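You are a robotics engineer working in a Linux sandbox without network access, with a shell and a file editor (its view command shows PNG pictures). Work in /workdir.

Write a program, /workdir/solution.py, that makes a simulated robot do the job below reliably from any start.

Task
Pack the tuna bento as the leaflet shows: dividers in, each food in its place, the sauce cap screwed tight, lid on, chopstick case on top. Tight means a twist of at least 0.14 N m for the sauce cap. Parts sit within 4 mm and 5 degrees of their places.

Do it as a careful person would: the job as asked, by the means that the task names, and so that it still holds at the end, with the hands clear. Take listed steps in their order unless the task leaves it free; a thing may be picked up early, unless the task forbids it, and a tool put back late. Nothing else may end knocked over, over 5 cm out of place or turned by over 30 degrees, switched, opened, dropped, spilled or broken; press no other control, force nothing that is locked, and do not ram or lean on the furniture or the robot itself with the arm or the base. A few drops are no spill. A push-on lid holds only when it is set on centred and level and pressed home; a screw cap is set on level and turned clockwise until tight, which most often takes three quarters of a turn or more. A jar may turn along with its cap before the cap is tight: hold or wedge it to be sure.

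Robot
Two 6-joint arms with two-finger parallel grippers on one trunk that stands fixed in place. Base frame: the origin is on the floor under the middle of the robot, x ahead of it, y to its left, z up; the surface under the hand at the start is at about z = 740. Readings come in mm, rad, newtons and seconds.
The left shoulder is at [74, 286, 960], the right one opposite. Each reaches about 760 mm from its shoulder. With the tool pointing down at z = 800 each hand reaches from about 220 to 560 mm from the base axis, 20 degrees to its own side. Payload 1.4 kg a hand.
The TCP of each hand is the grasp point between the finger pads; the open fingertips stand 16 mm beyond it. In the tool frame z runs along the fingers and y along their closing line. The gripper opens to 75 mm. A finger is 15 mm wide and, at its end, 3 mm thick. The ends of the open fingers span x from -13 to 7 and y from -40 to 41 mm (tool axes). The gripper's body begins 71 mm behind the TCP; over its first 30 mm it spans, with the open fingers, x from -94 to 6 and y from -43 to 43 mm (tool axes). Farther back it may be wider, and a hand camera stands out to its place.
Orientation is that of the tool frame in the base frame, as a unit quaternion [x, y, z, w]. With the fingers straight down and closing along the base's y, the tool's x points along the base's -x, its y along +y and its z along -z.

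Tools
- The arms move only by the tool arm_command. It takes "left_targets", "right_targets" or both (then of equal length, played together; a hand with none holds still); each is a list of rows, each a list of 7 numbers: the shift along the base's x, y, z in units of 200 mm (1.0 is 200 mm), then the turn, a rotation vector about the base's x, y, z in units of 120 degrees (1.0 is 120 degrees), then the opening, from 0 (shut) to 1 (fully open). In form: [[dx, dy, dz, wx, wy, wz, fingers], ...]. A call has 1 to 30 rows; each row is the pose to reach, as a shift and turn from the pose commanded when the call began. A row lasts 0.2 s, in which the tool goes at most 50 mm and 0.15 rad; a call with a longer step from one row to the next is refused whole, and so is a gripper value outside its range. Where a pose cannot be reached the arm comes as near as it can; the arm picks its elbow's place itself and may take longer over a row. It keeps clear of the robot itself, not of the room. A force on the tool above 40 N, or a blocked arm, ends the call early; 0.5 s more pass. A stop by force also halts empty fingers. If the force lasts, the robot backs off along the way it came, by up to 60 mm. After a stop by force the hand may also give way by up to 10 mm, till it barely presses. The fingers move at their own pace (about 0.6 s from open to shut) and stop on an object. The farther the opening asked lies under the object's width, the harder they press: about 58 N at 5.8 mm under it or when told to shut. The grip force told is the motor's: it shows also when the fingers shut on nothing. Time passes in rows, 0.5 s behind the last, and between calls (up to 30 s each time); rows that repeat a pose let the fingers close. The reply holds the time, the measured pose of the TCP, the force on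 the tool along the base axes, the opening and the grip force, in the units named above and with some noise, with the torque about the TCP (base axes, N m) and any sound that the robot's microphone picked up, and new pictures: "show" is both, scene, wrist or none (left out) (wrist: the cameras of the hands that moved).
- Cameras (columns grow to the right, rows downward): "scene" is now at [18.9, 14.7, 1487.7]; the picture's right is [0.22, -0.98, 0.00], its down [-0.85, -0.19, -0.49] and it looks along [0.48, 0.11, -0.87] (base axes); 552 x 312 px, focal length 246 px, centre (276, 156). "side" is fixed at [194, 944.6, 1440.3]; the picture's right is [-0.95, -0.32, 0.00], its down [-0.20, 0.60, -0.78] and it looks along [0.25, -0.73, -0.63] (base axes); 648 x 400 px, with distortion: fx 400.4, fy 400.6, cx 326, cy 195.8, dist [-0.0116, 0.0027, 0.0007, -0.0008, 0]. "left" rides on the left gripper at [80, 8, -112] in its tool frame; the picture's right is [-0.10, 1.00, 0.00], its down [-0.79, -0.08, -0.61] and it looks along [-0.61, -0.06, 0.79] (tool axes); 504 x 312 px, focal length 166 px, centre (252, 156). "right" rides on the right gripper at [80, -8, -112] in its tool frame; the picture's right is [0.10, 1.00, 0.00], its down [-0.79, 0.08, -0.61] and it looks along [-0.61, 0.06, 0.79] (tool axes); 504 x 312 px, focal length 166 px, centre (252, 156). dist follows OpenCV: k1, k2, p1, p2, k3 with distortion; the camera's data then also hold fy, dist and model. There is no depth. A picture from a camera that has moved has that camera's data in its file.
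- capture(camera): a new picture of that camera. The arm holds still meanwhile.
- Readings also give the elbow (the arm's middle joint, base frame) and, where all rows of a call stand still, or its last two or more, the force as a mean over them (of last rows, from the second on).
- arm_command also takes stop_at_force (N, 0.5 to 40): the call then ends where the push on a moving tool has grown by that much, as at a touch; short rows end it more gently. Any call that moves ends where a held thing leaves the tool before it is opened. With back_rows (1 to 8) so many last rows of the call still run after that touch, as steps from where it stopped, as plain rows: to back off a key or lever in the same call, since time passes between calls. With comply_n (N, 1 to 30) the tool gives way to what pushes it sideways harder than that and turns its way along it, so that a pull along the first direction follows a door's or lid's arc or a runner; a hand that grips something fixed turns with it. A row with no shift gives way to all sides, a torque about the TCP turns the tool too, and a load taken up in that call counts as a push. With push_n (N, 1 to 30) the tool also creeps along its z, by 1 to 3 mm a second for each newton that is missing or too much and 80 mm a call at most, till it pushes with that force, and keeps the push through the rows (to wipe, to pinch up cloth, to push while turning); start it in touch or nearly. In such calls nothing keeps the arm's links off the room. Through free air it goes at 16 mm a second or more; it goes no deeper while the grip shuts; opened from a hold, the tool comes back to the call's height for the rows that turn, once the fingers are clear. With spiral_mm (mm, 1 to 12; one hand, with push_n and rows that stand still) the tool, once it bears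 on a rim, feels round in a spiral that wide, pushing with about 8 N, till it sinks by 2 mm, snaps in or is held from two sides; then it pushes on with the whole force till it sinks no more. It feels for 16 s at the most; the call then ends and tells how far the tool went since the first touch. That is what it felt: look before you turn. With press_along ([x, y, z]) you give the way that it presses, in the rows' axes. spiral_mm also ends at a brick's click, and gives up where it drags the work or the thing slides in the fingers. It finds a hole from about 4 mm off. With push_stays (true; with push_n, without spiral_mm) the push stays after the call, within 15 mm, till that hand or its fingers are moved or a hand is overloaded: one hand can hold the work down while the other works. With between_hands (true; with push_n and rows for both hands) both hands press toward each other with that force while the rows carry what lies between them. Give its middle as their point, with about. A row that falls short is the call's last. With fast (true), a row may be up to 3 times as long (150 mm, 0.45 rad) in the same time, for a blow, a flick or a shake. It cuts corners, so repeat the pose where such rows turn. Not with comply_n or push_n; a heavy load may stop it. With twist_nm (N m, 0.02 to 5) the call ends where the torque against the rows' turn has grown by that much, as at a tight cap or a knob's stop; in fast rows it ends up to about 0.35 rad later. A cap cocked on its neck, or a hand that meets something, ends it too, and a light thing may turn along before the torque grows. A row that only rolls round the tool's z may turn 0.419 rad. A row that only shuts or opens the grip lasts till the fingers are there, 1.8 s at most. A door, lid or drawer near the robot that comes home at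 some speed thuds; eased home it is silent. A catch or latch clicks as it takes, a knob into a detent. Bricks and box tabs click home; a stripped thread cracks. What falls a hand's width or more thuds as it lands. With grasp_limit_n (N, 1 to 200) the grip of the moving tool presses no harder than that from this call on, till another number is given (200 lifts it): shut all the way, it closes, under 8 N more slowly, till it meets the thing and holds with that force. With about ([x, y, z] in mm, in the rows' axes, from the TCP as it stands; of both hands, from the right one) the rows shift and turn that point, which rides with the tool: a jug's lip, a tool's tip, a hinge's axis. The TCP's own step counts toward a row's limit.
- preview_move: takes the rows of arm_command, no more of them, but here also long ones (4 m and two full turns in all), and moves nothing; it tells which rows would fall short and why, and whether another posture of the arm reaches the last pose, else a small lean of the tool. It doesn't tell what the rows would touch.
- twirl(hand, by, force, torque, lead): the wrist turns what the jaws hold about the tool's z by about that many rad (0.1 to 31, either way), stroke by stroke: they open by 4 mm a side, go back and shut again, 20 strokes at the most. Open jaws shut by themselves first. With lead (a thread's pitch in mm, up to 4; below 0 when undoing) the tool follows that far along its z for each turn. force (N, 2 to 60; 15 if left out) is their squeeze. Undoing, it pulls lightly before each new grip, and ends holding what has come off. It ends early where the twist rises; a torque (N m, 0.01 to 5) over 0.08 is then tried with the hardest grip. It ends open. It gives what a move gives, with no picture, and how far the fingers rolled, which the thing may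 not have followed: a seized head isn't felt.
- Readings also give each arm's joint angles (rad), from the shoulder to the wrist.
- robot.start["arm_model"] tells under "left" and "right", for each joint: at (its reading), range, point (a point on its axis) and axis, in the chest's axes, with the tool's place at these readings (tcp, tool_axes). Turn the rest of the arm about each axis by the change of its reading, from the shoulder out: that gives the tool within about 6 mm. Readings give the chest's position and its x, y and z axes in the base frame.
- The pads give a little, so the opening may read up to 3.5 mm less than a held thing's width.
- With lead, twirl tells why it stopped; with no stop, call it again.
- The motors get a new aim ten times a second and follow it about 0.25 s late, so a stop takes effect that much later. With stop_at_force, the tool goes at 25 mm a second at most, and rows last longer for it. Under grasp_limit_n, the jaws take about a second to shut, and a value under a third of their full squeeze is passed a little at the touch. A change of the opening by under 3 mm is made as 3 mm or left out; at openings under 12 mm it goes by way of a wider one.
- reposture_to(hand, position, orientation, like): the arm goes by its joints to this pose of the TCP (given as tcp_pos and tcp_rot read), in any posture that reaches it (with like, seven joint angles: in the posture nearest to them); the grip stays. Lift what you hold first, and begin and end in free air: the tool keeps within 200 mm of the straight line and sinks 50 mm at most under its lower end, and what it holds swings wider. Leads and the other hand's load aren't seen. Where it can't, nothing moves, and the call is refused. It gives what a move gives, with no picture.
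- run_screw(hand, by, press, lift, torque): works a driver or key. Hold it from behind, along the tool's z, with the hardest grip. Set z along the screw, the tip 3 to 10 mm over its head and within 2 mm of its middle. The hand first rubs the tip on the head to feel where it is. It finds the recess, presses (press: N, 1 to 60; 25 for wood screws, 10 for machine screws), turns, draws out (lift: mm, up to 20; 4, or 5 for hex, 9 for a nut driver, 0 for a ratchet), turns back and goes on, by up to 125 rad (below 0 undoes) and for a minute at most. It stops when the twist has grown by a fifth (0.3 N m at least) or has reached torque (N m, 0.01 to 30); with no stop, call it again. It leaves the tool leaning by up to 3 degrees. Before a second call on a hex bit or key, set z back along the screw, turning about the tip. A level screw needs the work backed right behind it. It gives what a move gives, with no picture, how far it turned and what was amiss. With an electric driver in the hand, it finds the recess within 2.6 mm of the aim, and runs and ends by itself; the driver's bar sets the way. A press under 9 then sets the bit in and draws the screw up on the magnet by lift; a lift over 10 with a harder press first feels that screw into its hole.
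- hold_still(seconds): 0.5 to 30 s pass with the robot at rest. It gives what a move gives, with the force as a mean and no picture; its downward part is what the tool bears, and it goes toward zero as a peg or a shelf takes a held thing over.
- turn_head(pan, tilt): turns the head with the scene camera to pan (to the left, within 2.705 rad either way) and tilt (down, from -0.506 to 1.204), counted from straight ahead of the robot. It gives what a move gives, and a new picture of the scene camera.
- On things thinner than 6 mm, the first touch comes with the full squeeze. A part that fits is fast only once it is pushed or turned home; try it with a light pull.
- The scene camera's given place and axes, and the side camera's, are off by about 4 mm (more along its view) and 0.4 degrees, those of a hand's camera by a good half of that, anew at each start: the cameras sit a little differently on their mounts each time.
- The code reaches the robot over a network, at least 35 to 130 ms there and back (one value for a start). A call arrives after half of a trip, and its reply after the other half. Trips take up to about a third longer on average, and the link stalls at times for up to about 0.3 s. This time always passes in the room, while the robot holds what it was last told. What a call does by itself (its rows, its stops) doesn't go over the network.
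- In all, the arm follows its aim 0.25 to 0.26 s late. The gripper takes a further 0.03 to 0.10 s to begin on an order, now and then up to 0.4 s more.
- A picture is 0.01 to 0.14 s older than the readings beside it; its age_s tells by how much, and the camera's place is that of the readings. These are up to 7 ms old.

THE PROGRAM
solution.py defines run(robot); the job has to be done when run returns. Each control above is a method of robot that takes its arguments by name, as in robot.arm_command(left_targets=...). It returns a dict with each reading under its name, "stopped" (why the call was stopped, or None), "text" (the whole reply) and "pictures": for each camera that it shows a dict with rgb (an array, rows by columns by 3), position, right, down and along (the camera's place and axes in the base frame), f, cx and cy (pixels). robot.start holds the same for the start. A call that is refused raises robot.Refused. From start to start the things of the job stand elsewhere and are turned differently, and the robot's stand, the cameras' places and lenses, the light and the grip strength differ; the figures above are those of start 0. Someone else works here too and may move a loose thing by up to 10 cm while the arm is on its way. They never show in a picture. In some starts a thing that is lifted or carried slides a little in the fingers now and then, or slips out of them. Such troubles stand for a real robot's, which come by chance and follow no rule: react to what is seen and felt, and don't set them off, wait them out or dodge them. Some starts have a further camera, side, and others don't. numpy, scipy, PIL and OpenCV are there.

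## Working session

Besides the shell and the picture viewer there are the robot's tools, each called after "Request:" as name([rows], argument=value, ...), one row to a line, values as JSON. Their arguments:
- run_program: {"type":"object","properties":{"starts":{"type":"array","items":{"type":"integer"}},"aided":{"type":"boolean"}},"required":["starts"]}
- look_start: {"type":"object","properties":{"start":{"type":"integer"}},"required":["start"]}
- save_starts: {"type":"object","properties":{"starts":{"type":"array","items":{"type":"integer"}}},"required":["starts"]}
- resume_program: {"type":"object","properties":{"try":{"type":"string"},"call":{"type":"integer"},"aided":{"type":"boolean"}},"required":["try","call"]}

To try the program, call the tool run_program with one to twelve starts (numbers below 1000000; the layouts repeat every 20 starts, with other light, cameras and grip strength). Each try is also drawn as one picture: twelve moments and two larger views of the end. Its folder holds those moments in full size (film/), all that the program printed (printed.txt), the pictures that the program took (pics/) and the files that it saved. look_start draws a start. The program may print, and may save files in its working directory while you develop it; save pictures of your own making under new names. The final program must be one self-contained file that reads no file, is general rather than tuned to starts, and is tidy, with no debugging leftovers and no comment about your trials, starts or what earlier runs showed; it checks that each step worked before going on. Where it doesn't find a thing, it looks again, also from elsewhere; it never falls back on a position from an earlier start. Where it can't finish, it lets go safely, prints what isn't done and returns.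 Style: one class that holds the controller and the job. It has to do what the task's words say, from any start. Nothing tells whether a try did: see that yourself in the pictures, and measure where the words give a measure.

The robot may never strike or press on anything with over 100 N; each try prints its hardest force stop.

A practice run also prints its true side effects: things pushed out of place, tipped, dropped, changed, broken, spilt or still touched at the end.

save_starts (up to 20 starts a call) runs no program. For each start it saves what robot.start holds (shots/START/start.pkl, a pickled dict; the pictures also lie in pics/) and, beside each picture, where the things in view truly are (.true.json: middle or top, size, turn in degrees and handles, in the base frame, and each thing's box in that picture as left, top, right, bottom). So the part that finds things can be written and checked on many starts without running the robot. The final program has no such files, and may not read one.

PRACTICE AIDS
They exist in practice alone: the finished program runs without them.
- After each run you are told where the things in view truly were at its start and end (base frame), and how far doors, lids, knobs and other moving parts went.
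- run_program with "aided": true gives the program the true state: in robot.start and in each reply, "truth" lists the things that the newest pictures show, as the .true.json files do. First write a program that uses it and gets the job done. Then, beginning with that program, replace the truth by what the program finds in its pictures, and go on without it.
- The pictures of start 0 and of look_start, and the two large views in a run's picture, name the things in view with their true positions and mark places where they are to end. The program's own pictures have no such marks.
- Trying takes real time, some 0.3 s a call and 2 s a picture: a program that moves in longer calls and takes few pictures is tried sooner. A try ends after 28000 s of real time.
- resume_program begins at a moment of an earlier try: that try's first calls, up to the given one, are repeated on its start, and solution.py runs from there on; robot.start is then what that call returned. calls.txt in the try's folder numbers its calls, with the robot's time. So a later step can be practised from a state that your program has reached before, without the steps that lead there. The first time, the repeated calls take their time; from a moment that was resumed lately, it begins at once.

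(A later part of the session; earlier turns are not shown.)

```bash
cd /workdir; cat src/20_class.py src/25_track.py
```

```text
# ---------------------------------------------------------------- the controller and the job

KINDS = (['box', 'lid', 'case', 'long divider'] + ['short divider'] * 2 + ['tuna'] * 3 + ['omelette'] * 2
         + ['rice ball'] * 2 + ['ginger cup', 'bean cup'] + ['roll'] * 2 + ['pot', 'cap'])
PARKED = {'left': np.array([1.25, -0.15, 1.5, 1.4, 0, 0]), 'right': np.array([-0.15, -0.4, 1.3, 1.4, 0, 0])}
JOINT_LEVER = np.array([400, 450, 450, 250, 180, 120])
JOINT_JOLT = np.array([2, 5, 5, 4, 2.5, 2.5]) / 1e3
JOINT_CHOICES = np.c_[tuple(grid(*[[0, 1]] * 6))][1:]


class BentoPacker:
    def __init__(self, robot):
        self.robot = robot
        self.rng = np.random.default_rng(0)
        self.arms = {hand: SimpleNamespace(q=None, goal=None, command=None, slack=np.zeros(6), width=75.0,
                                           opening=75.0, margin=45, hold=0, sliding=None, lifted=None, errors=ERROR_MEAN.copy(),
                                           rows=np.arange(36) + 36 * k)
                     for k, hand in enumerate(SIDE)}
        self.things = [SimpleNamespace(kind=kind, shape=SHAPES[kind], pose=None, holder=None, doubtful=False,
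                                       tumbled=False, place=None, heading=np.zeros(3),
                                       rows=np.arange(6) + 72 + 6 * k)
                       for k, kind in enumerate(KINDS)]
        self.box, self.lid, self.case, *self.dividers = self.things[:6]
        self.pot, self.cap = self.things[-2:]
        self.cov = np.diag(np.r_[ERROR_SPREAD, ERROR_SPREAD, np.zeros(6 * len(KINDS))]**2)
        self.gains, self.fixtures, self.floors, self.board, self.leaflet = {}, [], [], None, None
        self.front, self.examined = np.eye(4), None
        self.take_readings(robot.start)

    # ------------------------------------------------------------ moving the arms

    def take_readings(self, reply):
        for hand, arm in self.arms.items():
            angles, side = reply[hand + '_joint angles'], SIDE[hand]
            tool = forward(hand, [-side * angles[0], angles[1], angles[3], angles[4],
                                  side * (angles[5] - np.pi / 2), side * angles[6]])
            tool[:3, 3] = reply[hand + '_tcp_pos']
            self.joints_moved(arm, inverse(hand, tool))
            arm.width = reply[hand + '_width']
        return reply

    def joints_moved(self, arm, q):
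        """Follows the joints' play; the wandering part of the errors is forgotten with the way covered."""
        if arm.q is not None:
            moved = np.sign(q - arm.q) * np.maximum(abs(q - arm.q) - 0.0015, 0)
            arm.slack = np.clip(arm.slack + moved / 0.003, -1, 1)
            kept, rows = np.exp(-norm(moved) / 0.6 - 0.2 * np.minimum(abs(moved) / 0.01, 1)), arm.rows[WANDER]
            arm.errors[WANDER] *= kept
            self.cov[rows] *= kept[:, None]
            self.cov[:, rows] *= kept
            self.cov[rows, rows] += (1 - kept**2) * ERROR_SPREAD[WANDER]**2
        arm.q = q
        if arm.command is None:
            arm.goal = q

    def tool(self, hand):
        arm = self.arms[hand]
        return true_tool(hand, arm.q, arm.slack, arm.errors)

    def joints_for(self, hand, tools):
        """The readings at which the tool truly has these poses, coming from where the arm is."""
        arm, q = self.arms[hand], inverse(hand, tools)
        for _ in range(3):
            slack = np.clip(arm.slack + (q - arm.q) / 0.006, -1, 1)
            q = inverse(hand, forward(hand, q) @ inv(true_tool(hand, q, slack, arm.errors)) @ tools)
        return q

    def regain_command(self, hand):
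        """Rows count from the commanded pose, which is unknown at the start and after a stop: set it anew."""
        arm = self.arms[hand]
        q = np.clip(arm.q, JOINT_LOW, JOINT_HIGH)
        tool = forward(hand, q)
        arm.command, arm.goal = q, q
        try:
            self.take_readings(self.robot.reposture_to(hand=hand, position=tool[:3, 3].tolist(),
                                                       orientation=Rotation.from_matrix(tool[:3, :3]).as_quat().tolist()))
        except self.robot.Refused:
            arm.command = arm.q

    def play(self, hand, commands, opening=None, **options):
        """Runs the arm through these joint commands; returns the last reply, or None if it was stopped."""
        arm = self.arms[hand]
        if arm.command is None:
            self.regain_command(hand)
        arm.opening = arm.opening if opening is None else float(np.clip(opening, 0, 75))
        dense = [arm.command]
        for q in commands:
            step = untwist(inv(forward(hand, dense[-1])) @ forward(hand, q))
            count = int(max(norm(step[:3]) / 44, norm(step[3:]) / 0.135, abs(q - dense[-1]).max() / 0.15)) + 1
            dense += list(np.linspace(dense[-1], q, count + 1)[1:])
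        for first in range(1, len(dense), 30):
            start, tools = forward(hand, arm.command), forward(hand, dense[first:first + 30])
            rows = np.c_[(tools - start)[:, :3, 3] / 200, untwist(tools @ inv(start))[:, 3:] / (120 * DEG),
                         np.full(len(tools), arm.opening / 75)]
            reply = self.take_readings(self.robot.arm_command(**{hand + '_targets': rows.tolist()}, **options))
            arm.command = dense[first + len(tools) - 1]
            if reply['stopped'] or 'push_n' in options or any('out of reach' in key for key in reply):
                for each in self.arms.values():
                    each.command, each.goal = None, each.q
                reply = None
                break
        self.check_hold(hand)
        return reply

    def check_hold(self, hand):
        arm, thing = self.arms[hand], self.held(hand)
        if thing is not None and arm.width < arm.hold:
            pose = self.where(thing)
            self.assume(thing, shift(z=BOARD_Z + thing.shape.half[2] - pose[2, 3]) @ pose, np.eye(6))
            thing.doubtful = thing.tumbled = True
            raise RuntimeError(f'the {thing.kind} slipped out of the fingers')

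    def follow(self, hand, path, opening=None, rest=2, **options):
        """Follows a path of readings, each joint led by as much as friction holds it back."""
        arm = self.arms[hand]
        if arm.command is None:
            self.regain_command(hand)
        path = np.vstack([arm.goal, path])
        lag = friction_lag(hand, path)
        lead, commands = np.clip((arm.command - arm.goal) / lag[0], -1, 1), []
        for k in range(1, len(path)):
            lead = np.clip(lead + (path[k] - path[k - 1]) / 0.004, -1, 1)
            commands.append(path[k] + lead * lag[k])
        arm.goal = path[-1]
        return self.play(hand, commands + commands[-1:] * rest, opening, **options)

    def sweep(self, hand, way, pace):
        """A path by the joints through these angles, which slows down towards each of them."""
        path = [self.arms[hand].goal]
        for goal in way:
            start = path[-1]
            step = untwist(inv(forward(hand, start)) @ forward(hand, goal))
            count = max(norm(step[:3]) / 34, norm(step[3:]) / 0.11, abs(goal - start).max() / 0.11) / pace
            if count > 0.05:
                share = np.r_[np.linspace(0, 1 - 0.4 / max(count, 1), int(count) + 2)[1:], 1]
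                path += list(start + share[:, None] * (goal - start))
        return path[1:] + path[-1:]

    def miss(self, hand, target):
        return untwist(inv(self.tool(hand)) @ target)

    def settle(self, hand, target, tolerance, tries=6):
        """Works the tool up to this pose against the joints' friction, moving as few joints as will do."""
        arm, tolerance = self.arms[hand], np.array(tolerance)
        for _ in range(tries):
            miss = self.miss(hand, target) / tolerance
            if arm.command is None or abs(miss).max() < 1:
                break
            slopes = (untwist(inv(forward(hand, arm.q)) @ forward(hand, arm.q + 1e-5 * np.eye(6))) / tolerance).T * 1e5
            some = slopes * JOINT_CHOICES[:, None]
            ways = np.linalg.solve(np.swapaxes(some, 1, 2) @ some + 400 * np.eye(6), (miss @ some)[..., None])[..., 0]
            jolt = JOINT_CHOICES @ (norm(slopes, axis=0) * JOINT_JOLT)**2
            way = ways[np.argmin(((ways @ slopes.T - miss)**2).sum(1) + 0.4 * jolt)]
            sign = np.sign(way)
            lag = friction_lag(hand, arm.q)
            lead = np.clip(sign * (arm.command - arm.q) + np.maximum(0.002, 0.6 * abs(way)),
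                           lag + arm.errors[12:18] * (1 - sign * arm.slack) + abs(way), 1.4 * lag + 0.012 + abs(way))
            self.play(hand, [np.where(sign, arm.q + sign * lead, arm.command)] * 3)
        arm.goal = arm.q

    # ------------------------------------------------------------ seeing

    def view_of(self, camera, picture):
        view = make_view(picture)
        if camera in self.arms:
            arm = self.arms[camera]
            self.joints_moved(arm, inverse(camera, view.pose @ inv(CAMERA_MOUNT[camera])))
            view.hand, view.q, view.slack = camera, arm.q, arm.slack
            mask_hand(view, arm.width)
        spots = np.c_[tuple(grid(np.linspace(-0.9, 0.9, 30), np.linspace(-0.95, 0.95, 70), [1]))] * BOARD_HALF
        board = shift(470, 80, BOARD_Z - 5) if self.board is None else self.board
        pixels, seen = look_up(view, project(view, carry(inv(self.camera(view)) @ board, spots)))
        balance = board_balance(pixels[seen])
        if balance is not None:
            self.gains.setdefault(camera, []).append(balance)
        develop(view, picture['rgb'], np.median(self.gains.get(camera, [np.ones(3)])[-9:], 0))
        return view

    def picture(self, camera):
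        return self.view_of(camera, self.robot.capture(camera=camera)['pictures'][camera])

    def camera(self, view):
        if view.hand is None:
            return view.pose
        errors = self.arms[view.hand].errors
        return true_tool(view.hand, view.q, view.slack, errors) @ true_mount(view.hand, errors)

    def frame(self, holder):
        """A thing's pose is kept in the frame of what holds it: a hand, the box, or None for the room."""
        return np.eye(4) if holder is None else self.where(self.box) if holder == 'box' else self.tool(holder)

    def where(self, thing):
        return self.frame(thing.holder) @ thing.pose

    def known(self, without=()):
        return [thing for thing in self.things if thing.pose is not None and all(thing is not x for x in without)]

    def blocks(self, frame=np.eye(4), without=()):
        """The boxes that stand for all known things but these, in this frame."""
        known = self.known(without)
        into = [shift(*-thing.shape.boxes[:, 0].T) @ inv(self.where(thing)) @ frame for thing in known]
        return (np.concatenate(into + [np.zeros((0, 4, 4))]),
                np.concatenate([thing.shape.boxes[:, 1] for thing in known] + [np.zeros((0, 3))]))

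    def spread(self, thing, pose, sideways, up, tilt, yaw):
        """Covariance in a thing's own frame, from spreads along and about the room's axes."""
        yaw = yaw if thing.shape.period or tilt_of(pose) > 1 else 0
        axes = np.kron(np.eye(2), pose[:3, :3])
        return axes.T @ np.diag(np.square([sideways, sideways, up, tilt, tilt, yaw])) @ axes

    def assume(self, thing, pose, cov, holder=None):
        """Starts a thing's estimate afresh from its pose in the room."""
        thing.pose, thing.holder = inv(self.frame(holder)) @ pose, holder
        self.cov[thing.rows], self.cov[:, thing.rows] = 0, 0
        self.cov[np.ix_(thing.rows, thing.rows)] = cov

    def loosen(self, thing, sideways, up=0.0, tilt=0.0, yaw=0.0):
        self.cov[np.ix_(thing.rows, thing.rows)] += self.spread(thing, self.where(thing), sideways, up, tilt, yaw)

    def expect(self, view, thing, change=np.zeros(84)):
        """The thing's pose in the camera's frame, and its slopes by the arms' errors, the box's pose and its own."""
        changes = change + np.vstack([np.zeros(84), 1e-5 * np.eye(84)])
        errors = {hand: arm.errors + changes[:, arm.rows] for hand, arm in self.arms.items()}
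        camera = true_tool(view.hand, view.q, view.slack, errors[view.hand]) @ true_mount(view.hand, errors[view.hand])
        frame = np.eye(4)
        if thing.holder == 'box':
            frame = self.where(self.box) @ twist(changes[:, self.box.rows])
        elif thing.holder:
            arm = self.arms[thing.holder]
            frame = true_tool(thing.holder, arm.q, arm.slack, errors[thing.holder])
        poses = inv(camera) @ frame @ thing.pose @ twist(changes[:, 78:])
        return poses[0], untwist(inv(poses[0]) @ poses[1:]).T / 1e-5

    def fuse(self, view, thing, seen, info):
        """Kalman update with a pose seen by a hand's camera.  Returns how unlikely it was, or None if it is refused."""
        rows = np.r_[:78, thing.rows]
        noise = np.diag(np.square([0.15] * 3 + [0.04 if thing.shape.small else 0.2 / thing.shape.half.max()] * 3))
        ray = inv(seen)[:3, 3]
        noise[:3, :3] += np.outer(ray, ray) * 0.05**2 * thing.shape.small
        change = np.zeros(len(self.cov))
        for _ in range(3):
            expected, slopes = self.expect(view, thing, change[rows])
            news = untwist(inv(expected) @ seen) + slopes @ change[rows]
            shared = self.cov[:, rows] @ slopes.T
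            narrowing = np.eye(6) + info @ (1.01 * slopes @ shared[rows] + noise)
            trust = np.linalg.solve(narrowing, info)
            change = shared @ trust @ news
        if news @ trust @ news > 35:
            return None
        self.cov = self.cov - shared @ trust @ shared.T
        self.cov = (self.cov + self.cov.T) / 2
        for arm in self.arms.values():
            arm.errors = arm.errors + change[arm.rows]
        for other in self.known():
            other.pose = other.pose @ twist(change[other.rows])
        return news @ trust @ news + np.linalg.slogdet(narrowing)[1]

    def observe(self, view, thing):
        """Looks for the thing where it is expected and takes in what the view shows.

        Returns how well the view bears the estimate out, or 0 if the thing isn't there.
        """
        rows, shape = np.r_[:78, thing.rows], thing.shape
        pose, slopes = self.expect(view, thing)
        cov = slopes @ self.cov[np.ix_(rows, rows)] @ slopes.T
        blocks = self.blocks(self.camera(view), [thing])
        if thing.holder == view.hand and self.arms[view.hand].width > 18:
            view = SimpleNamespace(**{**vars(view), 'free': np.ones_like(view.free)})
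        blur = np.sqrt(np.trace(cov[:3, :3]) + np.trace(cov[3:, 3:]) * shape.half.max()**2)
        start, _, share = search(view, shape, pose, cov, blocks, self.rng, int(np.clip(2 * np.log(blur), 0, 7)))
        if blur > 8:
            cov = cov * (8 / blur)**2 + np.diag(np.square([1.5] * 3 + [0.015] * 3))
        starts = [(start, (3, 2, 2) if shape.small or blur < 4 else (8, 5, 3, 2, 2))] + [(pose, (5, 3, 2, 2))] * shape.small
        seen, info, found = max((fit_edges(view, shape, each, 4 * cov, blocks, reaches) for each, reaches in starts),
                                key=lambda fit: fit[2])
        self.stats = share, found, start, seen
        if found < (0.55 if share < 0.2 else 0.4 if shape.small else 0.3):
            return 0
        surprise = self.fuse(view, thing, seen, info)
        return 0 if surprise is None else found * np.exp(-surprise / 70)

    def choose(self, views, thing, ways):
        """Keeps that one of the ways (pose, covariance) for the thing which the views bear out best, if any."""
        def snapshot():
            return self.cov.copy(), [each.pose for each in self.things], [arm.errors for arm in self.arms.values()]

        def restore(cov, poses, errors):
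            self.cov = cov.copy()
            for each, pose in zip(self.things, poses):
                each.pose = pose
            for arm, values in zip(self.arms.values(), errors):
                arm.errors = values

        trials = [(0, snapshot())]
        for pose, cov in ways:
            self.assume(thing, pose, cov, thing.holder)
            trials.append((sum(self.observe(view, thing) for view in views), snapshot()))
            restore(*trials[0][1])
        merit, state = max(trials, key=lambda trial: trial[0])
        restore(*state)
        self.merits = [trial[0] for trial in trials]
        return merit > 0.3 * len(views)

    def shown(self, view, thing):
        """The share of the thing's outline that ought to show in the view."""
        camera = self.camera(view)
        points = carry(inv(camera) @ self.where(thing), corner_points(thing.shape) * [1, 1, 0] + [0, 0, thing.shape.half[2]])
        free = look_up(view, project(view, points))[1] & (points[:, 2] > 30)
        return np.mean(free & ~hidden(np.zeros(3), points, self.blocks(camera, [thing])))
```

```bash
cd /workdir; cat src/27_find.py src/30_plan.py
```

```text
    # ------------------------------------------------------------ finding

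    def in_box(self, point):
        return (self.box.pose is not None and self.box.holder is None
                and (abs((inv(self.box.pose) @ [*point[:2], self.box.pose[2, 3], 1])[:2]) < self.box.shape.half[:2]).all())

    def beyond_board(self, points):
        """How far these points lie outside the board's edge."""
        local = (points[..., :2] - self.board[:2, 3]) @ self.board[:2, :2]
        return (abs(local) - BOARD_HALF[:2]).max(-1)

    def resting(self, thing, pose, height):
        """The ways in which the thing may rest at about this place and turn: poses, each with its covariance."""
        sideways, yaw = 4 + thing.shape.half.max() / 30, min(0.2, 5 / thing.shape.half.max())
        at = lambda level: shift(z=level + height - pose[2, 3]) @ pose
        flat = lambda level, up, tilt: (at(level), self.spread(thing, pose, sideways, up, tilt, yaw))
        if self.board is None:
            return [flat(BOARD_Z, 3, 0.025)]
        if thing is not self.box and self.in_box(pose[:3, 3]):
            floor = self.box.pose[2, 3] + FLOOR_Z
            return [flat(floor, 0.5, 0.01), flat(floor + 6, 5, 0.3), flat(floor + 24, 8, 0.3)]
        beyond = self.beyond_board(pose[:3, 3])
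        if not thing.shape.small:
            corners = self.beyond_board(carry(pose, corner_points(thing.shape, 50)))
            if corners.max() < 0 or corners.min() > 10:
                return [flat(BOARD_Z if beyond < 0 else TABLE_Z, 0.5, 0.003)]
            return [flat(BOARD_Z - 1 if beyond < 0 else TABLE_Z + 3, 2, 0.025)]
        outward = unit(self.beyond_board(pose[:3, 3] + np.eye(3)) - beyond)
        reach = (corner_points(thing.shape) @ pose[:3, :3].T @ outward).max()
        ways = [flat(BOARD_Z, 0.7, 0.01)] * bool(beyond < 8) + [flat(TABLE_Z, 0.7, 0.01)] * bool(beyond > reach - 8)
        edge, axis = shift(*(pose[:3, 3] - beyond * outward)[:2], BOARD_Z), np.cross([0, 0, 1], outward)
        for spans in ((1.25, 1.12), (1.65, 1.4)) * bool(-2 < beyond < reach + 16):
            leaning, steeper = (edge @ twist(np.r_[0, 0, 0, np.arcsin(min(10 / (span * reach), 0.8)) * axis])
                                @ shift(*(span - 1) * reach * outward - pose[:3, 3] + [0, 0, height]) @ pose
                                for span in spans)
            step = untwist(inv(leaning) @ steeper)
            ways.append((leaning, self.spread(thing, leaning, 3.5, 1, 0.02, yaw) + np.outer(step, step)))
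        return ways

    def variants(self, thing, pose, count):
        """The ways in which the thing may rest at about this pose, on any of its sides, lying in so many directions."""
        place, ways = shift(*pose[:2, 3]) @ turn(2, np.arctan2(-pose[0, 1], pose[1, 1])), []
        for way, (rest, height) in enumerate(resting_turns(thing.kind, thing.tumbled)):
            if not way or thing.tumbled or self.beyond_board(pose[:3, 3]) > 0:
                directions = 1 if abs(rest[2, 2]) > 0.5 else 2 if thing.shape.period else count
                for yaw in np.arange(directions) * 2 * np.pi / directions:
                    ways += self.resting(thing, place @ turn(2, yaw) @ rest, height)[:2 if way else None]
        return ways

    def rated(self, sights, thing, pose, cov):
        """The best pose near this one, with how much the views that show it best speak for it."""
        def clarity(view, to_camera, _):
            points = carry(to_camera @ pose, thing.shape.points[::8])
            return np.mean(look_up(view, project(view, points))[1] * (points[:, 2] > 30))**3 / norm(points.mean(0))

        fits, weights = [], np.array([clarity(*sight) for sight in sights])
        for k in np.argsort(-weights)[:min(3, (weights > 0.3 * weights.max()).sum())]:
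            view, to_camera, blocks = sights[k]
            seen, area, share = search(view, thing.shape, to_camera @ pose, cov, blocks, self.rng)
            fits.append((weights[k], area, share, outline_share(view, thing.shape, seen, blocks), inv(to_camera) @ seen))
        if not fits:
            return SimpleNamespace(outline=0)
        weights, *figures, poses = (np.array(column) for column in zip(*fits))
        area, share, outline = np.average(figures, 1, weights)
        pose = poses[np.argmax(weights * figures[2] * figures[1])]
        return SimpleNamespace(kind=thing.kind, pose=pose, cov=cov, share=share, outline=outline,
                               merit=area * share * outline * (0.8 if tilt_of(pose) > 1 else 1))

    def candidates(self, views, thing, region, count):
        """Where in the region (least x and y, greatest x and y) a thing of this kind may be, the likeliest first."""
        sights, found = [], []
        ground = np.stack(np.meshgrid(np.arange(*region[::2], CELL), np.arange(*region[1::2], CELL), BOARD_Z,
                                      indexing='ij'), -1)[:, :, 0]
        if thing.shape.small:
            ground[..., 2] += (TABLE_Z - BOARD_Z) * (self.beyond_board(ground) / 20).clip(0, 1)
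        for view in views:
            camera = self.camera(view)
            into, half = blocks = self.blocks(camera, [thing])
            mask = (half[:, :2].min(1) < 50) | (not thing.shape.small)
            into, half = into[mask], half[mask]
            if self.leaflet:
                into, half = np.r_[into, [inv(self.leaflet[0]) @ camera]], np.r_[half, [self.leaflet[1]]]
            sights.append((covered(view, (into, half)), inv(camera), blocks))
        for way, (rest, height) in enumerate(resting_turns(thing.kind, thing.tumbled)):
            top = ground + [0, 0, 2 * height - 4 if thing.shape.small else height]
            for match in matches(sights, thing.shape, rest, top, count):
                if not way or thing.tumbled or self.beyond_board(match[:3, 3]) > 0:
                    found += [self.rated(sights, thing, *each) for each in self.variants(thing, match, 2)]
        found = [each for each in found if each.outline > 0.3 and each.share * each.outline > 0.06]
        return sorted(found, key=lambda each: -each.merit)

    def identify(self, views, things, region):
        """Gives these things the free places that suit them best in the views; returns those that got none."""
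        missing, found = list(things), []
        for thing in missing:
            if thing.pose is not None:
                thing.heading = self.where(thing)[:3, 0]
            thing.pose, thing.holder = None, None
        for kind in sorted({thing.kind for thing in missing}):
            alike = [thing for thing in missing if thing.kind == kind]
            found += self.candidates(views, alike[0], region, len(alike) + 3)
        for each in sorted(found, key=lambda each: -each.merit):
            thing = next((thing for thing in missing if thing.kind == each.kind), None)
            if thing is not None:
                core = carry(each.pose, corner_points(thing.shape) * 0.5)
                if distances(core, self.solids(room=False)).min() > 0:
                    inside = thing is not self.box and self.in_box(each.pose[:3, 3])
                    flip = turn(2, thing.shape.period * (each.pose[:3, 0] @ thing.heading < 0))
                    axes = np.kron(np.eye(2), flip[:3, :3])
                    self.assume(thing, each.pose @ flip, axes.T @ each.cov @ axes, 'box' if inside else None)
                    self.noted(thing, each, found)
                    missing = [other for other in missing if other is not thing]
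        return missing

    def noted(self, thing, each, found):
        pass

    def look_over(self, hand, points, heights, count):
        """Pictures that show these points from near by and from several sides."""
        self.use(hand)
        arm, views = self.arms[hand], []
        tools, shows = self.outlooks(hand, points, heights)
        eyes = (tools @ CAMERA_MOUNT[hand])[:, :3, 3]
        rays, q = points - eyes[:, None], self.joints_for(hand, tools)
        worth = shows * np.minimum(160 / norm(rays, axis=2), 1) * (-4 * unit(rays)[..., 2] - 2.5).clip(0, 1)
        rays = unit(rays)
        for _ in range(3 * count):
            gain = lambda some: worth[some].sum(1) * (1 - 0.08 * abs(q[some] - arm.q).max(1))
            best = np.argsort(-gain(np.arange(len(q))))[:40]
            if len(views) == count or not worth[best].any():
                break
            blocks = self.blocks(without=[thing for thing in self.things if thing.shape.small])
            clear = self.clearance(tools[best], self.bulk(hand, 75)) > arm.margin
            worth[best] *= clear[:, None] * ~np.array([hidden(eye, points, blocks) for eye in eyes[best]])
            best = best[np.argmax(gain(best))]
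            if worth[best].any() and self.travel(hand, q[best], 75):
                views.append(self.picture(hand))
                self.take_bearings(views[-1])
                worth *= np.where(worth[best] > 0, 0.6 * (1 - (rays * rays[best]).sum(2).clip(0)**6), 1)
            worth[best] = 0
        return views

    def take_bearings(self, view):
        """Whatever large things the view shows keep the arm's errors known."""
        for thing in self.known():
            near = norm((self.where(thing) - self.camera(view))[:3, 3]) < (650 if thing is self.box else 330)
            if near and not (thing.shape.small or thing.doubtful or thing.holder) and self.shown(view, thing) > 0.5:
                self.observe(view, thing)

    def nearer_hand(self, point):
        return 'left' if point[1] > 0 else 'right'

    def look_for(self, thing, point, radius, count):
        """Looks for the thing within this radius of the point."""
        extent, low = (radius, 800) if thing.shape.small else (radius + 100, 890)
        spots = np.c_[tuple(grid(*(np.linspace(-0.7, 0.7, 4) * extent + point[k] for k in (0, 1)), [BOARD_Z + 25]))]
        views = self.look_over(self.nearer_hand(point), spots, (low, low + 60 + radius / 2), count)
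        if not views or self.identify(views, [thing], np.r_[point[:2] - radius, point[:2] + radius]):
            return False
        ways = self.variants(thing, self.where(thing), 12)
        thing.doubtful, self.examined = not self.choose(views, thing, ways), thing
        return not thing.doubtful

    def table_views(self, count):
        """Pictures of the whole working area, and that area's bounds."""
        x, y = self.board[:2, 3]
        region = np.array([x - 210, y - 560, x + 230, y + 680])
        spots = np.c_[tuple(grid(np.arange(*region[::2], 55), np.arange(*region[1::2], 55), [BOARD_Z + 15]))]
        sides = {'left': spots[:, 1] > y - 60, 'right': spots[:, 1] < y}
        return [view for hand in SIDE for view in self.look_over(hand, spots[sides[hand]], (900, 1010), count)], region

    def locate(self, thing, far=True):
        """Makes sure where a doubtful thing is: from near by, then round about, then all over the table."""
        if thing.holder in SIDE or thing.pose is not None and not thing.doubtful:
            return
        if thing.pose is not None:
            point = self.where(thing)[:3, 3]
            if thing.shape.small and self.look_for(thing, point, 30, 2):
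                return
            if not self.look_for(thing, point, 140, 3):
                thing.pose = None
            elif not thing.shape.small:
                return
        for _ in range(2):
            if thing.pose is None and far:
                views, region = self.table_views(5)
                self.identify(views, [thing], region)
            if thing.pose is not None and self.look_for(thing, self.where(thing)[:3, 3], 30, 2):
                return
            thing.pose = None
        raise RuntimeError(f'the {thing.kind} is not to be found')

    def survey(self):
        """Finds the box and the dividers' rack from the head, learns the arms' errors there, then finds the rest."""
        for hand in SIDE:
            self.park(hand)
        rack = SimpleNamespace(kind='rack', shape=SHAPES['rack'], tumbled=False)
        for pan, tilt in ((0.1, 1.05), (0.4, 0.95), (-0.2, 0.95), (0.1, 0.8)):
            views = [self.view_of('scene', self.robot.turn_head(pan=pan, tilt=tilt)['pictures']['scene'])]
            if not self.identify(views, [self.box], (200, -400, 800, 600)):
                racks = self.candidates(views, rack, (200, -400, 800, 600), 4)
                if racks:
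                    break
        else:
            raise RuntimeError('the box and the dividers are not to be found')
        slot = shift(*racks[0].pose[:2, 3], BOARD_Z + 17) @ turn(2, wrap(yaw_of(racks[0].pose) + np.pi / 2, np.pi))
        self.set_room(slot @ shift(38))
        pose = slot @ shift(38) @ turn(2, np.pi / 2)
        self.assume(self.dividers[0], pose, self.spread(self.dividers[0], pose, 9, 0.5, 0.004, 0.02))
        self.assume(self.box, *self.resting(self.box, self.box.pose, 27.5)[0])
        self.loosen(self.box, 3)
        for hand in SIDE:
            self.calibrate(hand)
            self.set_room(self.dividers[0].pose @ turn(2, -np.pi / 2))
            for divider, y in zip(self.dividers[1:], (38, 76)):
                pose = self.dividers[0].pose @ shift(y=y)
                self.assume(divider, pose, self.spread(divider, pose, 3, 0.5, 0.004, 0.015))
        views, region = self.table_views(5)
        self.identify(views, [self.lid, self.case], region)
        self.identify(views, [thing for thing in self.things if thing.shape.small], region)
        for thing in self.known([self.box] + self.dividers):
            thing.doubtful = self.beyond_board(thing.pose[:3, 3]) > -14

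    # ------------------------------------------------------------ keeping clear

    def solids(self, without=(), floor=True, room=True):
        solids = self.fixtures + self.floors * floor if room else []
        for thing in self.known(without):
            if thing.holder not in SIDE:
                pose, shape = self.where(thing), thing.shape
                corner = 0 if shape.period else shape.half[0]
                solids += [(pose @ shift(*middle), half, corner) for middle, half in [*shape.boxes, *shape.panes]]
        return solids

    def clearance(self, tools, balls, without=(), floor=True):
        return (distances(carry(tools, balls[:, :3]), self.solids(without, floor)) - balls[:, 3]).min(-1)

    def held(self, hand):
        return next((thing for thing in self.things if thing.holder == hand), None)

    def bulk(self, hand, opening):
        """Balls for the hand with what it holds."""
        thing, balls = self.held(hand), hand_points(opening, 8)
        if thing is None:
            balls = np.r_[balls, hand_points(opening / 3, 12)[:-len(BODY_POINTS)]]
        else:
            load = carry(thing.pose, corner_points(thing.shape))
            balls = np.r_[balls, np.c_[load, np.full(len(load), 12 * (thing is self.box))]]
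        return balls

    def rough_joints(self, hand, tools):
        errors = self.arms[hand].errors
        return inverse(hand, tools) - errors[:6] - errors[6:12] * [0, 10, 5, 1, 0, 0]

    def awkwardness(self, hand, tools):
        """How near these poses are to the ends of the arm's reach; infinite beyond them."""
        q = self.rough_joints(hand, tools)
        margin = joint_margin(q)
        return np.where(margin > 0.07, (0.3 - margin).clip(0) * 4 + (0.85 - q[..., 2]).clip(0) * 2, np.inf)

    def route(self, hand, goal, balls, margin):
        """Joint angles to pass on the way to these, so that the hand keeps clear; None if there are none."""
        arm = self.arms[hand]
        ends = np.array([arm.goal, goal])
        tools = true_tool(hand, ends, 0, arm.errors)
        room = np.minimum(self.clearance(tools, balls), margin)
        inward = unit([60, 300 * SIDE[hand]] - tools[:, :2, 3])
        ways = [ends]
        for rise, pull in sorted(zip(*grid([0, 20, 45, 75, 110, 160, 220], [0, 40, 100, 170])), key=sum):
            raised = shift(*(pull * inward).T, tools[:, 2, 3].max() + rise - tools[:, 2, 3]) @ tools
            above = np.clip(self.joints_for(hand, raised), JOINT_LOW + 0.05, JOINT_HIGH - 0.05)
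            ways.append(np.r_[ends[:1], above, ends[1:]])
        for way in ways:
            path = np.vstack([np.linspace(a, b, int((abs(b - a) * JOINT_LEVER).sum() / 15) + 2)
                              for a, b in zip(way, way[1:])])
            gone = np.r_[0, np.cumsum(norm(np.diff(path, axis=0) * JOINT_LEVER, axis=1))]
            needed = np.minimum(np.minimum(room[0] + 0.15 * gone, room[1] + 0.15 * (gone[-1] - gone)), margin) - 2
            if (self.clearance(true_tool(hand, path, 0, arm.errors), balls) > needed).all():
                return way[1:]
        return None

    def travel(self, hand, goal, opening=None):
        """Takes the arm to these joint angles through free air."""
        arm = self.arms[hand]
        for _ in range(3):
            if arm.command is None:
                self.regain_command(hand)
            width = arm.width if self.held(hand) else max(arm.width, opening or 0)
            way = self.route(hand, goal, self.bulk(hand, width), arm.margin)
            if way is None:
                return False
            pace, opening = (0.6, None) if self.held(hand) else (1.0, opening)
            if self.follow(hand, self.sweep(hand, way, pace), opening):
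                return True
        return False

    def slide(self, hand, tool, speed=60, rest=2, **options):
        """Moves the tool straight to this pose, at about so many mm a second."""
        arm = self.arms[hand]
        if arm.command is None:
            self.regain_command(hand)
        path = self.joints_for(hand, straight(true_tool(hand, arm.goal, arm.slack, arm.errors), tool, speed / 5))
        if joint_margin(path[-1]) < -0.01:
            return None
        return self.follow(hand, np.clip(path, JOINT_LOW, JOINT_HIGH), rest=rest, **options)

    def park(self, hand):
        if abs(self.arms[hand].q - PARKED[hand]).max() > 0.1:
            self.travel(hand, PARKED[hand], 75)

    def use(self, hand):
        """Gets the other arm out of this one's way."""
        for other in SIDE:
            if other != hand:
                self.park(other)

    # ------------------------------------------------------------ choosing views

    def outlooks(self, hand, points, heights, count=9000):
        """Random poses in reach near these points, and which points each one's camera sees beside the fingers."""
        draw = lambda low, high: self.rng.uniform(low, high, count)
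        x, y, _ = points[self.rng.integers(len(points), size=count)].T
        reach = heights[1] - BOARD_Z
        tools = (shift(x + draw(-reach - 60, reach / 2), y + draw(-reach - 60, reach + 60), draw(*heights))
                 @ turn(2, draw(-np.pi, np.pi)) @ turn(0, draw(-0.4, 0.4)) @ turn(1, draw(-0.7, 0.5)) @ FLIP)
        tools = tools[self.awkwardness(hand, tools) < 1]
        seen = carry(inv(tools @ CAMERA_MOUNT[hand]), points)
        u, v = np.moveaxis(seen[..., :2] / seen[..., 2:].clip(1), -1, 0)
        return tools, (abs(u) < 1.3) & (abs(v) < 0.8) & ((v < -0.22) | (abs(u) > 0.8 + v) | (abs(u) < 0.1) & (v < 0.1))

    def calibrate(self, hand, count=7):
        """Learns the arm's errors from views of the box's rim in postures that differ much."""
        self.use(hand)
        arm, visited = self.arms[hand], [self.arms[hand].q]
        for _ in range(2 * count):
            rim = carry(self.box.pose, corner_points(self.box.shape, 60))
            tools, shows = self.outlooks(hand, rim[rim[:, 2] > self.box.pose[2, 3]], (850, 1000), 14000)
            best = np.argsort(-shows.mean(1), kind='stable')[:150]
            best = best[self.clearance(tools[best], self.bulk(hand, 75)) > arm.margin]
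            share = shows[best].mean(1)
            q = self.joints_for(hand, tools[best[share >= min(0.75, 0.9 * share.max(initial=0))]])
            novelty = norm((q[:, None] - np.array(visited)) * [2, 1.5, 1.5, 2, 2, 0.6], axis=2).min(1)
            goal = q[np.argmax(novelty - 0.2 * abs(q - arm.q).max(1))]
            if self.travel(hand, goal, 75):
                view = self.picture(hand)
                if self.observe(view, self.box):
                    visited.append(goal)
                    arm.margin = max(15, 45 - 8 * (len(visited) - 1))
                    if len(visited) > 4 and self.shown(view, self.dividers[0]) > 0.7:
                        self.observe(view, self.dividers[0])
            if len(visited) > count:
                return
        raise RuntimeError(f'the {hand} hand does not see the box where it is expected')
```

```bash
cd /workdir; cat src/35_hands.py
```

```text
    def set_room(self, rack):
        """The board, the table, the leaflet and the wall, by the pose of the long divider's place in the rack."""
        rack = shift(*rack[:2, 3], BOARD_Z + 17) @ turn(2, yaw_of(rack))
        self.board = rack @ shift(57.6, 0, -22)
        self.floors = [(self.board, BOARD_HALF, 0), (shift(0, 0, TABLE_Z - 50), np.array([2e3, 2e3, 50]), 0)]
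        self.fixtures = [(rack @ shift(x, y, -12), np.array([8.0, 7, 5]), 0)
                         for x, span in ((0, 70), (-38, 49), (-76, 49)) for y in (-span, span)]
        self.leaflet = (rack @ shift(278, 0, -27) @ turn(1, 28 * DEG) @ shift(10, 0, 165), np.array([10.0, 235, 140]), 0)
        self.fixtures += [self.leaflet, (rack @ shift(0, -800, 0), np.array([900.0, 100, 900]), 0),
                          (shift(0, 0, 700), np.array([165.0, 480, 195]), 0)]
        self.fixtures += [(shift(x, y, 900), np.array([radius, radius, height]), radius)
                          for x, y, radius, height in ((60, 300, 75.0, 140), (60, -300, 75.0, 140), (0, 0, 60.0, 700))]

    # ------------------------------------------------------------ choosing grips and spots

    def crowding(self, tools, widths, thing):
        """How hard it is for the open hand to get to these poses round the thing, and the best openings for it."""
        slack, balls = np.array([[1.5], [4], [7], [10]]), hand_points(0)
        openings = np.minimum(widths + 2 * slack + np.zeros(len(tools)), 75)
        ways = backed(tools, np.array([0, 8, 20, 36])[:, None, None])
        gaps = (distances(carry(ways, opened(balls, openings)), self.solids([thing])) - balls[:, 3]).min(0)
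        costs = 0.3 * (5 - gaps.min(-1)).clip(0) + 0.12 * (15 - gaps[..., -len(BODY_POINTS):].min(-1)).clip(0)
        costs = np.where(np.minimum.accumulate(gaps.min(-1)) > 0.5, costs + 0.08 * (10 - slack), np.inf)[1:]
        return costs.min(0), openings[1 + costs.argmin(0), np.arange(len(tools))]

    def rough_draws(self, hand, thing, anchors, figures):
        """Seeks grips that come at the thing askew, for where it lies at the end of the arm's reach."""
        low = np.array([-0.7, -0.42, -0.55, -1, 0] if thing.shape.small else [-0.7, 0, -0.26, 0, 0])
        high = np.array([1.25, 0.42, 0.55, 1, 1] if thing.shape.small else [0.9, 0, 0.26, 0, 0])
        rows, draws = self.rng.integers(len(anchors), size=4000), self.rng.uniform(low, high, (4000, 5))
        pose, balls, solids = self.where(thing), hand_points(0, 30), self.solids([thing])
        for step in (0.12, 0.06, 0.03, 0.015, 0.01):
            poses, _, costs = grip_poses(anchors[rows], figures[rows], draws)
            tools = pose @ poses
            q = self.rough_joints(hand, tools)
            short = norm((forward(hand, inverse(hand, tools)) - tools)[:, :3, 3], axis=1) + 25 * (0.2 - joint_margin(q)).clip(0)
            points = carry(tools, opened(balls, figures[rows, 0] + 14))
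            costs = costs + 0.5 * short + 0.5 * (4 - (distances(points, solids) - balls[:, 3]).min(1)).clip(0)
            best = np.argsort(costs)[:100]
            rows, draws = np.tile(rows[best], 15), np.tile(draws[best], (15, 1))
            draws[100:] = (draws[100:] + step * (high - low) * self.rng.standard_normal((1400, 5))).clip(low, high)
        return rows[:300], draws[:300]

    def grips(self, hand, thing, rough):
        """The grips that this hand can take on the thing, about in the order of their cost."""
        if thing.holder in SIDE:
            if thing.holder == hand:
                yield SimpleNamespace(held=inv(thing.pose), width=self.arms[hand].width, least=0, cost=0)
            return
        pose = self.where(thing)
        anchors, figures = handles(thing.kind, pose)
        rows, pitch = grid(np.arange(len(anchors)), PITCHES)
        draws = np.c_[pitch, np.zeros((len(rows), 4))]
        if rough:
            rows, draws = map(np.concatenate, zip((rows, draws), self.rough_draws(hand, thing, anchors, figures)))
        poses, held, least = grip_poses(anchors[rows], figures[rows], draws)
        least += self.awkwardness(hand, pose @ poses)
        least[np.isinf(self.awkwardness(hand, backed(pose @ poses, HOVER)))] = np.inf
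        order = np.argsort(least)[:np.isfinite(least).sum()]
        for first in range(0, len(order), 50):
            some = order[first:first + 50]
            costs, openings = self.crowding(pose @ poses[some], figures[rows[some], 0] + 14 * abs(draws[some, 1]), thing)
            for k, cost, opening in zip(some, costs, openings):
                if np.isfinite(cost):
                    yield SimpleNamespace(pose=poses[k], held=held[k], width=figures[rows[k], 0], opening=opening,
                                          least=least[k], cost=least[k] + cost)

    def plan(self, hand, thing, goals, rough=False, bound=np.inf):
        """The cheapest way to take the thing and set it down at one of the poses that goals(grip) offers."""
        best, worst = None, 50 if thing.holder == hand and not thing.shape.small else np.inf
        for grip in islice(self.grips(hand, thing, rough), 600):
            if grip.least >= bound:
                break
            poses, costs = goals(grip)
            tools = poses @ grip.held
            costs = costs + grip.cost + self.awkwardness(hand, tools)
            some = np.argsort(costs)[:min(8, (costs < bound).sum())]
            if len(some):
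                costs = (costs[some] + self.crowding(tools[some], grip.width, thing)[0].clip(0, worst)
                         + 0.3 * self.awkwardness(hand, shift(z=HOVER) @ tools[some]))
                if costs.min() < bound:
                    bound = costs.min()
                    best = SimpleNamespace(hand=hand, grip=grip, goal=poses[some[costs.argmin()]], cost=bound)
        return best

    def seats(self, thing):
        """The goals that put the thing in its place in the box."""
        poses = self.where(self.box) @ thing.place @ turn(2, np.arange(0, 2 * np.pi, thing.shape.period or np.pi / 12))
        return lambda grip: (poses, 8 * max(tilt_of(grip.held @ FLIP) - 0.3, 0))

    def stands(self, thing, up):
        """The goals that stand a small thing on the board for the left hand, with this axis of it upward."""
        spots = carry(self.board, np.c_[tuple(grid(np.arange(-138, 139, 12), np.arange(-410, 411, 12), [5]))])
        room = distances(spots + [0, 0, 6], self.solids([thing], floor=False))
        costs = (norm(spots[:, :2] - [60, 300], axis=1) - 400).clip(0) / 60 + (48 - room).clip(0) / 8
        costs = np.where(room > 32, costs, np.inf)
        if thing.holder != 'left':
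            costs += (norm(spots[:, :2] - [60, -300], axis=1) - 440).clip(0) / 80
        chosen = []
        while len(chosen) < 14 and np.isfinite(costs.min()):
            chosen.append(np.r_[spots[costs.argmin()], costs.min()])
            costs[norm(spots - chosen[-1][:3], axis=1) < 35] = np.inf
        x, y, z, costs = np.reshape(chosen, (-1, 4)).T[..., None]
        heading, pitch = grid(np.arange(18) * np.pi / 9, PITCHES)
        tools, corners = turn(2, heading) @ turn(1, pitch) @ FLIP, corner_points(thing.shape)

        def goals(grip):
            turns = tools @ inv(grip.held)
            turns[:, :3, 3] = 0
            lean = np.arccos((turns[:, 2, :3] @ up).clip(-1, 1))
            turns, lean = turns[lean < 0.42], lean[lean < 0.42]
            poses = shift(x, y, z - carry(turns, corners)[..., 2].min(1)) @ turns
            return poses.reshape(-1, 4, 4), (costs + 6 * lean).ravel()

        return goals

    def flat_poses(self, thing, ys):
        """Poses in which a large thing lies level with the board, about the left arm."""
        x, y, yaw = grid(np.arange(-175, 171, 15), ys, np.arange(12) * np.pi / 12)
        return self.board @ shift(x, y, 5 + thing.shape.half[2]) @ turn(2, yaw)

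    def footprint(self, thing, poses):
        x, y, z = thing.shape.half
        return carry(poses, np.c_[tuple(grid(np.linspace(-x, x, 13), np.linspace(-y, y, int(y / 10) + 2), [7 - z]))])

    def sidings(self, thing, taken):
        """The goals that lay the lid or the case out of the way, clear of a box at the pose taken."""
        poses = self.flat_poses(thing, np.arange(-150, 640, 15))
        poses = poses[norm(poses[:, :2, 3] - [60, 300], axis=1) < 610]
        points = self.footprint(thing, poses)
        room = distances(points, self.solids([thing, self.box], floor=False)).min(1)
        boxes = distances(points, [(pose, self.box.shape.half, 0) for pose in (taken, self.where(self.box))]).min(1)
        local = carry(inv(self.board), points)
        on_table = (local[..., 0].min(1) > -215) & (local[..., 1].max(1) < 750)
        beyond = self.beyond_board(points)
        costs = (35 - np.minimum(room, boxes)).clip(0) / 15 + 1.5 * ((beyond.max(1) > 0) & (beyond.min(1) < 8))
        poses[beyond.min(1) > 8, 2, 3] += TABLE_Z - BOARD_Z
        keep = on_table & (room > 12) & (boxes > 18)
        poses, costs = poses[keep], costs[keep]
        return lambda grip: (np.r_[poses, poses @ turn(2, np.pi)], np.r_[costs, costs])

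    def box_costs(self, poses):
        """How hard it would be for the left hand to fill a box at these poses."""
        u, v, heading = np.array([(u, v, heading) for v in (-43, 43) for u, heading in (
            (-99, 0), (-63, np.pi), (63, 0), (99, np.pi))]).T
        tools = poses[:, None, None] @ shift(u, v) @ turn(2, heading) @ turn(1, np.array([[0], [0.2], [-0.2]])) @ FLIP
        costs = self.awkwardness('left', tools) + [[0], [0.5], [0.5]]
        across = poses[:, None, None] @ shift([-40, 40], 0, 13) @ turn(2, np.array([[1], [-1]]) * np.pi / 2) @ FLIP
        costs = np.c_[costs.min(1), self.awkwardness('left', across).min(1)].clip(0, 8)
        return 2 * costs.mean(1) + costs.max(1)

    # ------------------------------------------------------------ taking and setting down

    def confirm(self, view, thing):
        """Observes the thing, allowing for a small shift if it isn't where it was."""
        if self.observe(view, thing):
            return True
        before, size = self.cov.copy(), thing.shape.half.max()
        if thing.holder in SIDE:
            self.cov[np.ix_(thing.rows, thing.rows)] += 25 * self.arms[thing.holder].sliding
        else:
            self.loosen(thing, 5, *(0, 0) if thing.shape.small else (2, 2 / size), 4 / size)
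        if self.observe(view, thing):
            return True
        self.cov = before
        return False

    def camouflaged(self, thing):
        """A red divider doesn't show against the box's red lining."""
        return thing.kind.endswith('divider') and any(map(self.in_box, carry(self.where(thing), corner_points(thing.shape, 60))))

    def look(self, hand, needed=(), others=()):
        """Takes a picture in which the needed things have to be seen; the others are observed if they show."""
        view = self.picture(hand)
        for thing in others:
            if self.camouflaged(thing):
                continue
            if thing.holder == hand or self.shown(view, thing) > 0.4:
                self.confirm(view, thing)
        for thing in needed:
            if not self.confirm(view, thing):
                thing.doubtful = True
                raise RuntimeError(f'the {thing.kind} is not where it was')
        return view

    def look_round(self, view, point, without):
        """Checks on the small things near this point."""
        for thing in self.known(without):
            if thing.shape.small and thing.holder not in SIDE and norm(self.where(thing)[:2, 3] - point[:2]) < 85:
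                if self.shown(view, thing) > 0.85 and not self.confirm(view, thing) and thing.holder is None:
                    thing.doubtful = True

    def aim(self, hand, target, watch, tolerance=FINE, looks=3):
        """Brings the tool to target(), looking anew at the watched things after each move."""
        self.look(hand, others=watch)
        for _ in range(looks):
            if abs(self.miss(hand, target()) / tolerance).max() < 1.2:
                break
            self.settle(hand, target(), tolerance)
            self.look(hand, others=watch)

    def reach(self, hand, tool, opening=None):
        self.use(hand)
        if not self.travel(hand, self.joints_for(hand, tool), opening):
            raise RuntimeError(f'the {hand} hand finds no free way')

    def approach(self, hand, tool, speed=50):
        if not self.slide(hand, tool, speed):
            raise RuntimeError(f'the {hand} hand was stopped on its way')

    def withdraw(self, hand, distance=HOVER):
        if not self.slide(hand, backed(self.tool(hand), distance)):
            self.slide(hand, backed(self.tool(hand), distance / 2) @ shift(z=-distance / 2))

    def fingers(self, hand, opening, **options):
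        arm = self.arms[hand]
        if arm.command is None:
            self.regain_command(hand)
        self.play(hand, [arm.command] * 3, opening, **options)
        return arm.width

    def grasp(self, hand, thing, grip):
        """Closes on the thing; its pose is from now on kept in the tool's frame."""
        arm, askew = self.arms[hand], abs(untwist(inv(grip.pose) @ grip.held)[3:])
        width = self.fingers(hand, 0, grasp_limit_n=SQUEEZE.get(thing.kind, SOFT_SQUEEZE))
        give = 5 if thing.kind in SQUEEZE else 9
        if not max(grip.width - give, 0.8) < width < grip.width + 3.5 + 25 * askew.sum():
            self.fingers(hand, grip.opening)
            thing.doubtful = True
            raise RuntimeError(f'the fingers did not close on the {thing.kind} as they should')
        slip = untwist(inv(self.tool(hand)) @ self.where(thing) @ grip.pose) * [1, 0, 1, 0, 1, 0]
        pose = twist(slip) @ inv(grip.held)
        lever = np.eye(6)
        lever[:3, 3:] = np.cross(pose[:3, 3], np.eye(3))
        lever = np.kron(np.eye(2), pose[:3, :3].T) @ lever
        size = max(thing.shape.half.max(), 25)
        wobble = np.array([0.5 / size + 0.005, 1.2 / size, 0.3 / size]) + 0.7 * askew
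        cov, arm.sliding = (lever @ np.diag(np.square(spreads)) @ lever.T
                            for spreads in ([1.2, 0.4, 1.2, *wobble], [0.7, 0.1, 0.7, 0.002, 0.9 / size, 0.002]))
        for each in (cov, arm.sliding) * (not thing.shape.period):
            each[5], each[:, 5] = 0, 0
        self.assume(thing, self.tool(hand) @ pose, cov, hand)
        arm.hold = max(0.55 * grip.width if grip.width > 10 else 0, 0.7)

    def pick(self, thing, way):
        hand, grip = way.hand, way.grip
        if thing.holder == hand:
            return
        at = lambda up: backed(self.where(thing) @ grip.pose, up)
        watch = [self.box] * (thing.holder == 'box') + [thing]
        self.reach(hand, at(HOVER), grip.opening)
        fresh, self.examined = self.examined is thing, None
        view = self.look(hand, watch[:-1] if fresh else watch, watch[-1:] * fresh)
        self.look_round(view, self.where(thing)[:3, 3], [thing])
        if np.isinf(self.crowding(at(0)[None], grip.width, thing)[0] + self.awkwardness(hand, at(0))):
            raise RuntimeError(f'the {thing.kind} has to be taken another way')
        top = carry(self.where(thing), corner_points(thing.shape))[:, 2].max()
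        near = min(top + 7 - (at(0) @ [0, 0, 16, 1])[2], HOVER - 10)
        self.approach(hand, at(near))
        self.aim(hand, lambda: at(near), watch, FINE * max(1, (grip.opening - grip.width) / 9))
        self.approach(hand, at(0), 40)
        self.aim(hand, lambda: at(0), watch, FINE * 1.3, 1)
        if norm(self.miss(hand, at(0))[:3]) > 6:
            thing.doubtful = True
            raise RuntimeError(f'the fingers do not get round the {thing.kind}')
        self.grasp(hand, thing, grip)
        self.withdraw(hand, HOVER + 25 * (thing is self.box))
        self.arms[hand].lifted = self.tool(hand)
        self.look_at_load(hand)

    def look_at_load(self, hand, needed=()):
        """Things may slide in the fingers on the way: sees anew how the held one lies."""
        thing = self.held(hand)
        self.cov[np.ix_(thing.rows, thing.rows)] += self.arms[hand].sliding
        return self.look(hand, needed, [thing])

    def over(self, hand, goal, holder, up):
        """The tool's pose that holds its load this far over a goal, given in the holder's frame."""
        return self.frame(holder) @ shift(z=up) @ goal @ inv(self.held(hand).pose)

    def release(self, hand, goal, holder, sideways):
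        """Lets go of the load, which is taken to come to rest level at about the goal, and draws back."""
        thing, arm = self.held(hand), self.arms[hand]
        cost, opening = self.crowding(self.tool(hand)[None] @ shift(z=-2), arm.width, thing)
        goal, size = self.frame(holder) @ goal, thing.shape.half.max()
        level, height = levelled(thing.shape, goal)
        pose = shift(*self.where(thing)[:2, 3], carry(goal, corner_points(thing.shape))[:, 2].min() + height)
        pose = pose @ turn(2, yaw_of(self.where(thing) @ inv(goal))) @ shift(*-level[:3, 3]) @ level
        self.assume(thing, pose, self.spread(thing, pose, sideways, 0.5, min(0.6 / size, 0.01), sideways / size), holder)
        thing.tumbled = True
        self.fingers(hand, opening[0] if np.isfinite(cost[0]) else arm.width + 7)
        self.withdraw(hand)

    def set_down(self, hand, goal):
        """Sets the load down on the board or the table."""
        thing = self.held(hand)
        self.reach(hand, self.over(hand, goal, None, HOVER + 25 * (thing is self.box)))
        self.take_bearings(self.look_at_load(hand))
        if thing is self.box:
            goal = shift(*0.7 * (goal - self.where(thing))[:2, 3]) @ goal
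        self.approach(hand, self.over(hand, goal, None, 8))
        if thing is not self.box:
            self.settle(hand, self.over(hand, goal, None, 8), FINE * [3, 3, 1.3, 3, 3, 3])
        self.approach(hand, self.over(hand, goal, None, -3 * (thing is self.box)), 25)
        self.release(hand, goal, None, 4)
        if not thing.shape.small:
            pose = self.where(thing)
            self.assume(thing, *self.resting(thing, pose, thing.shape.half[2])[0])
        thing.doubtful = not self.confirm(self.picture(hand), thing)
```

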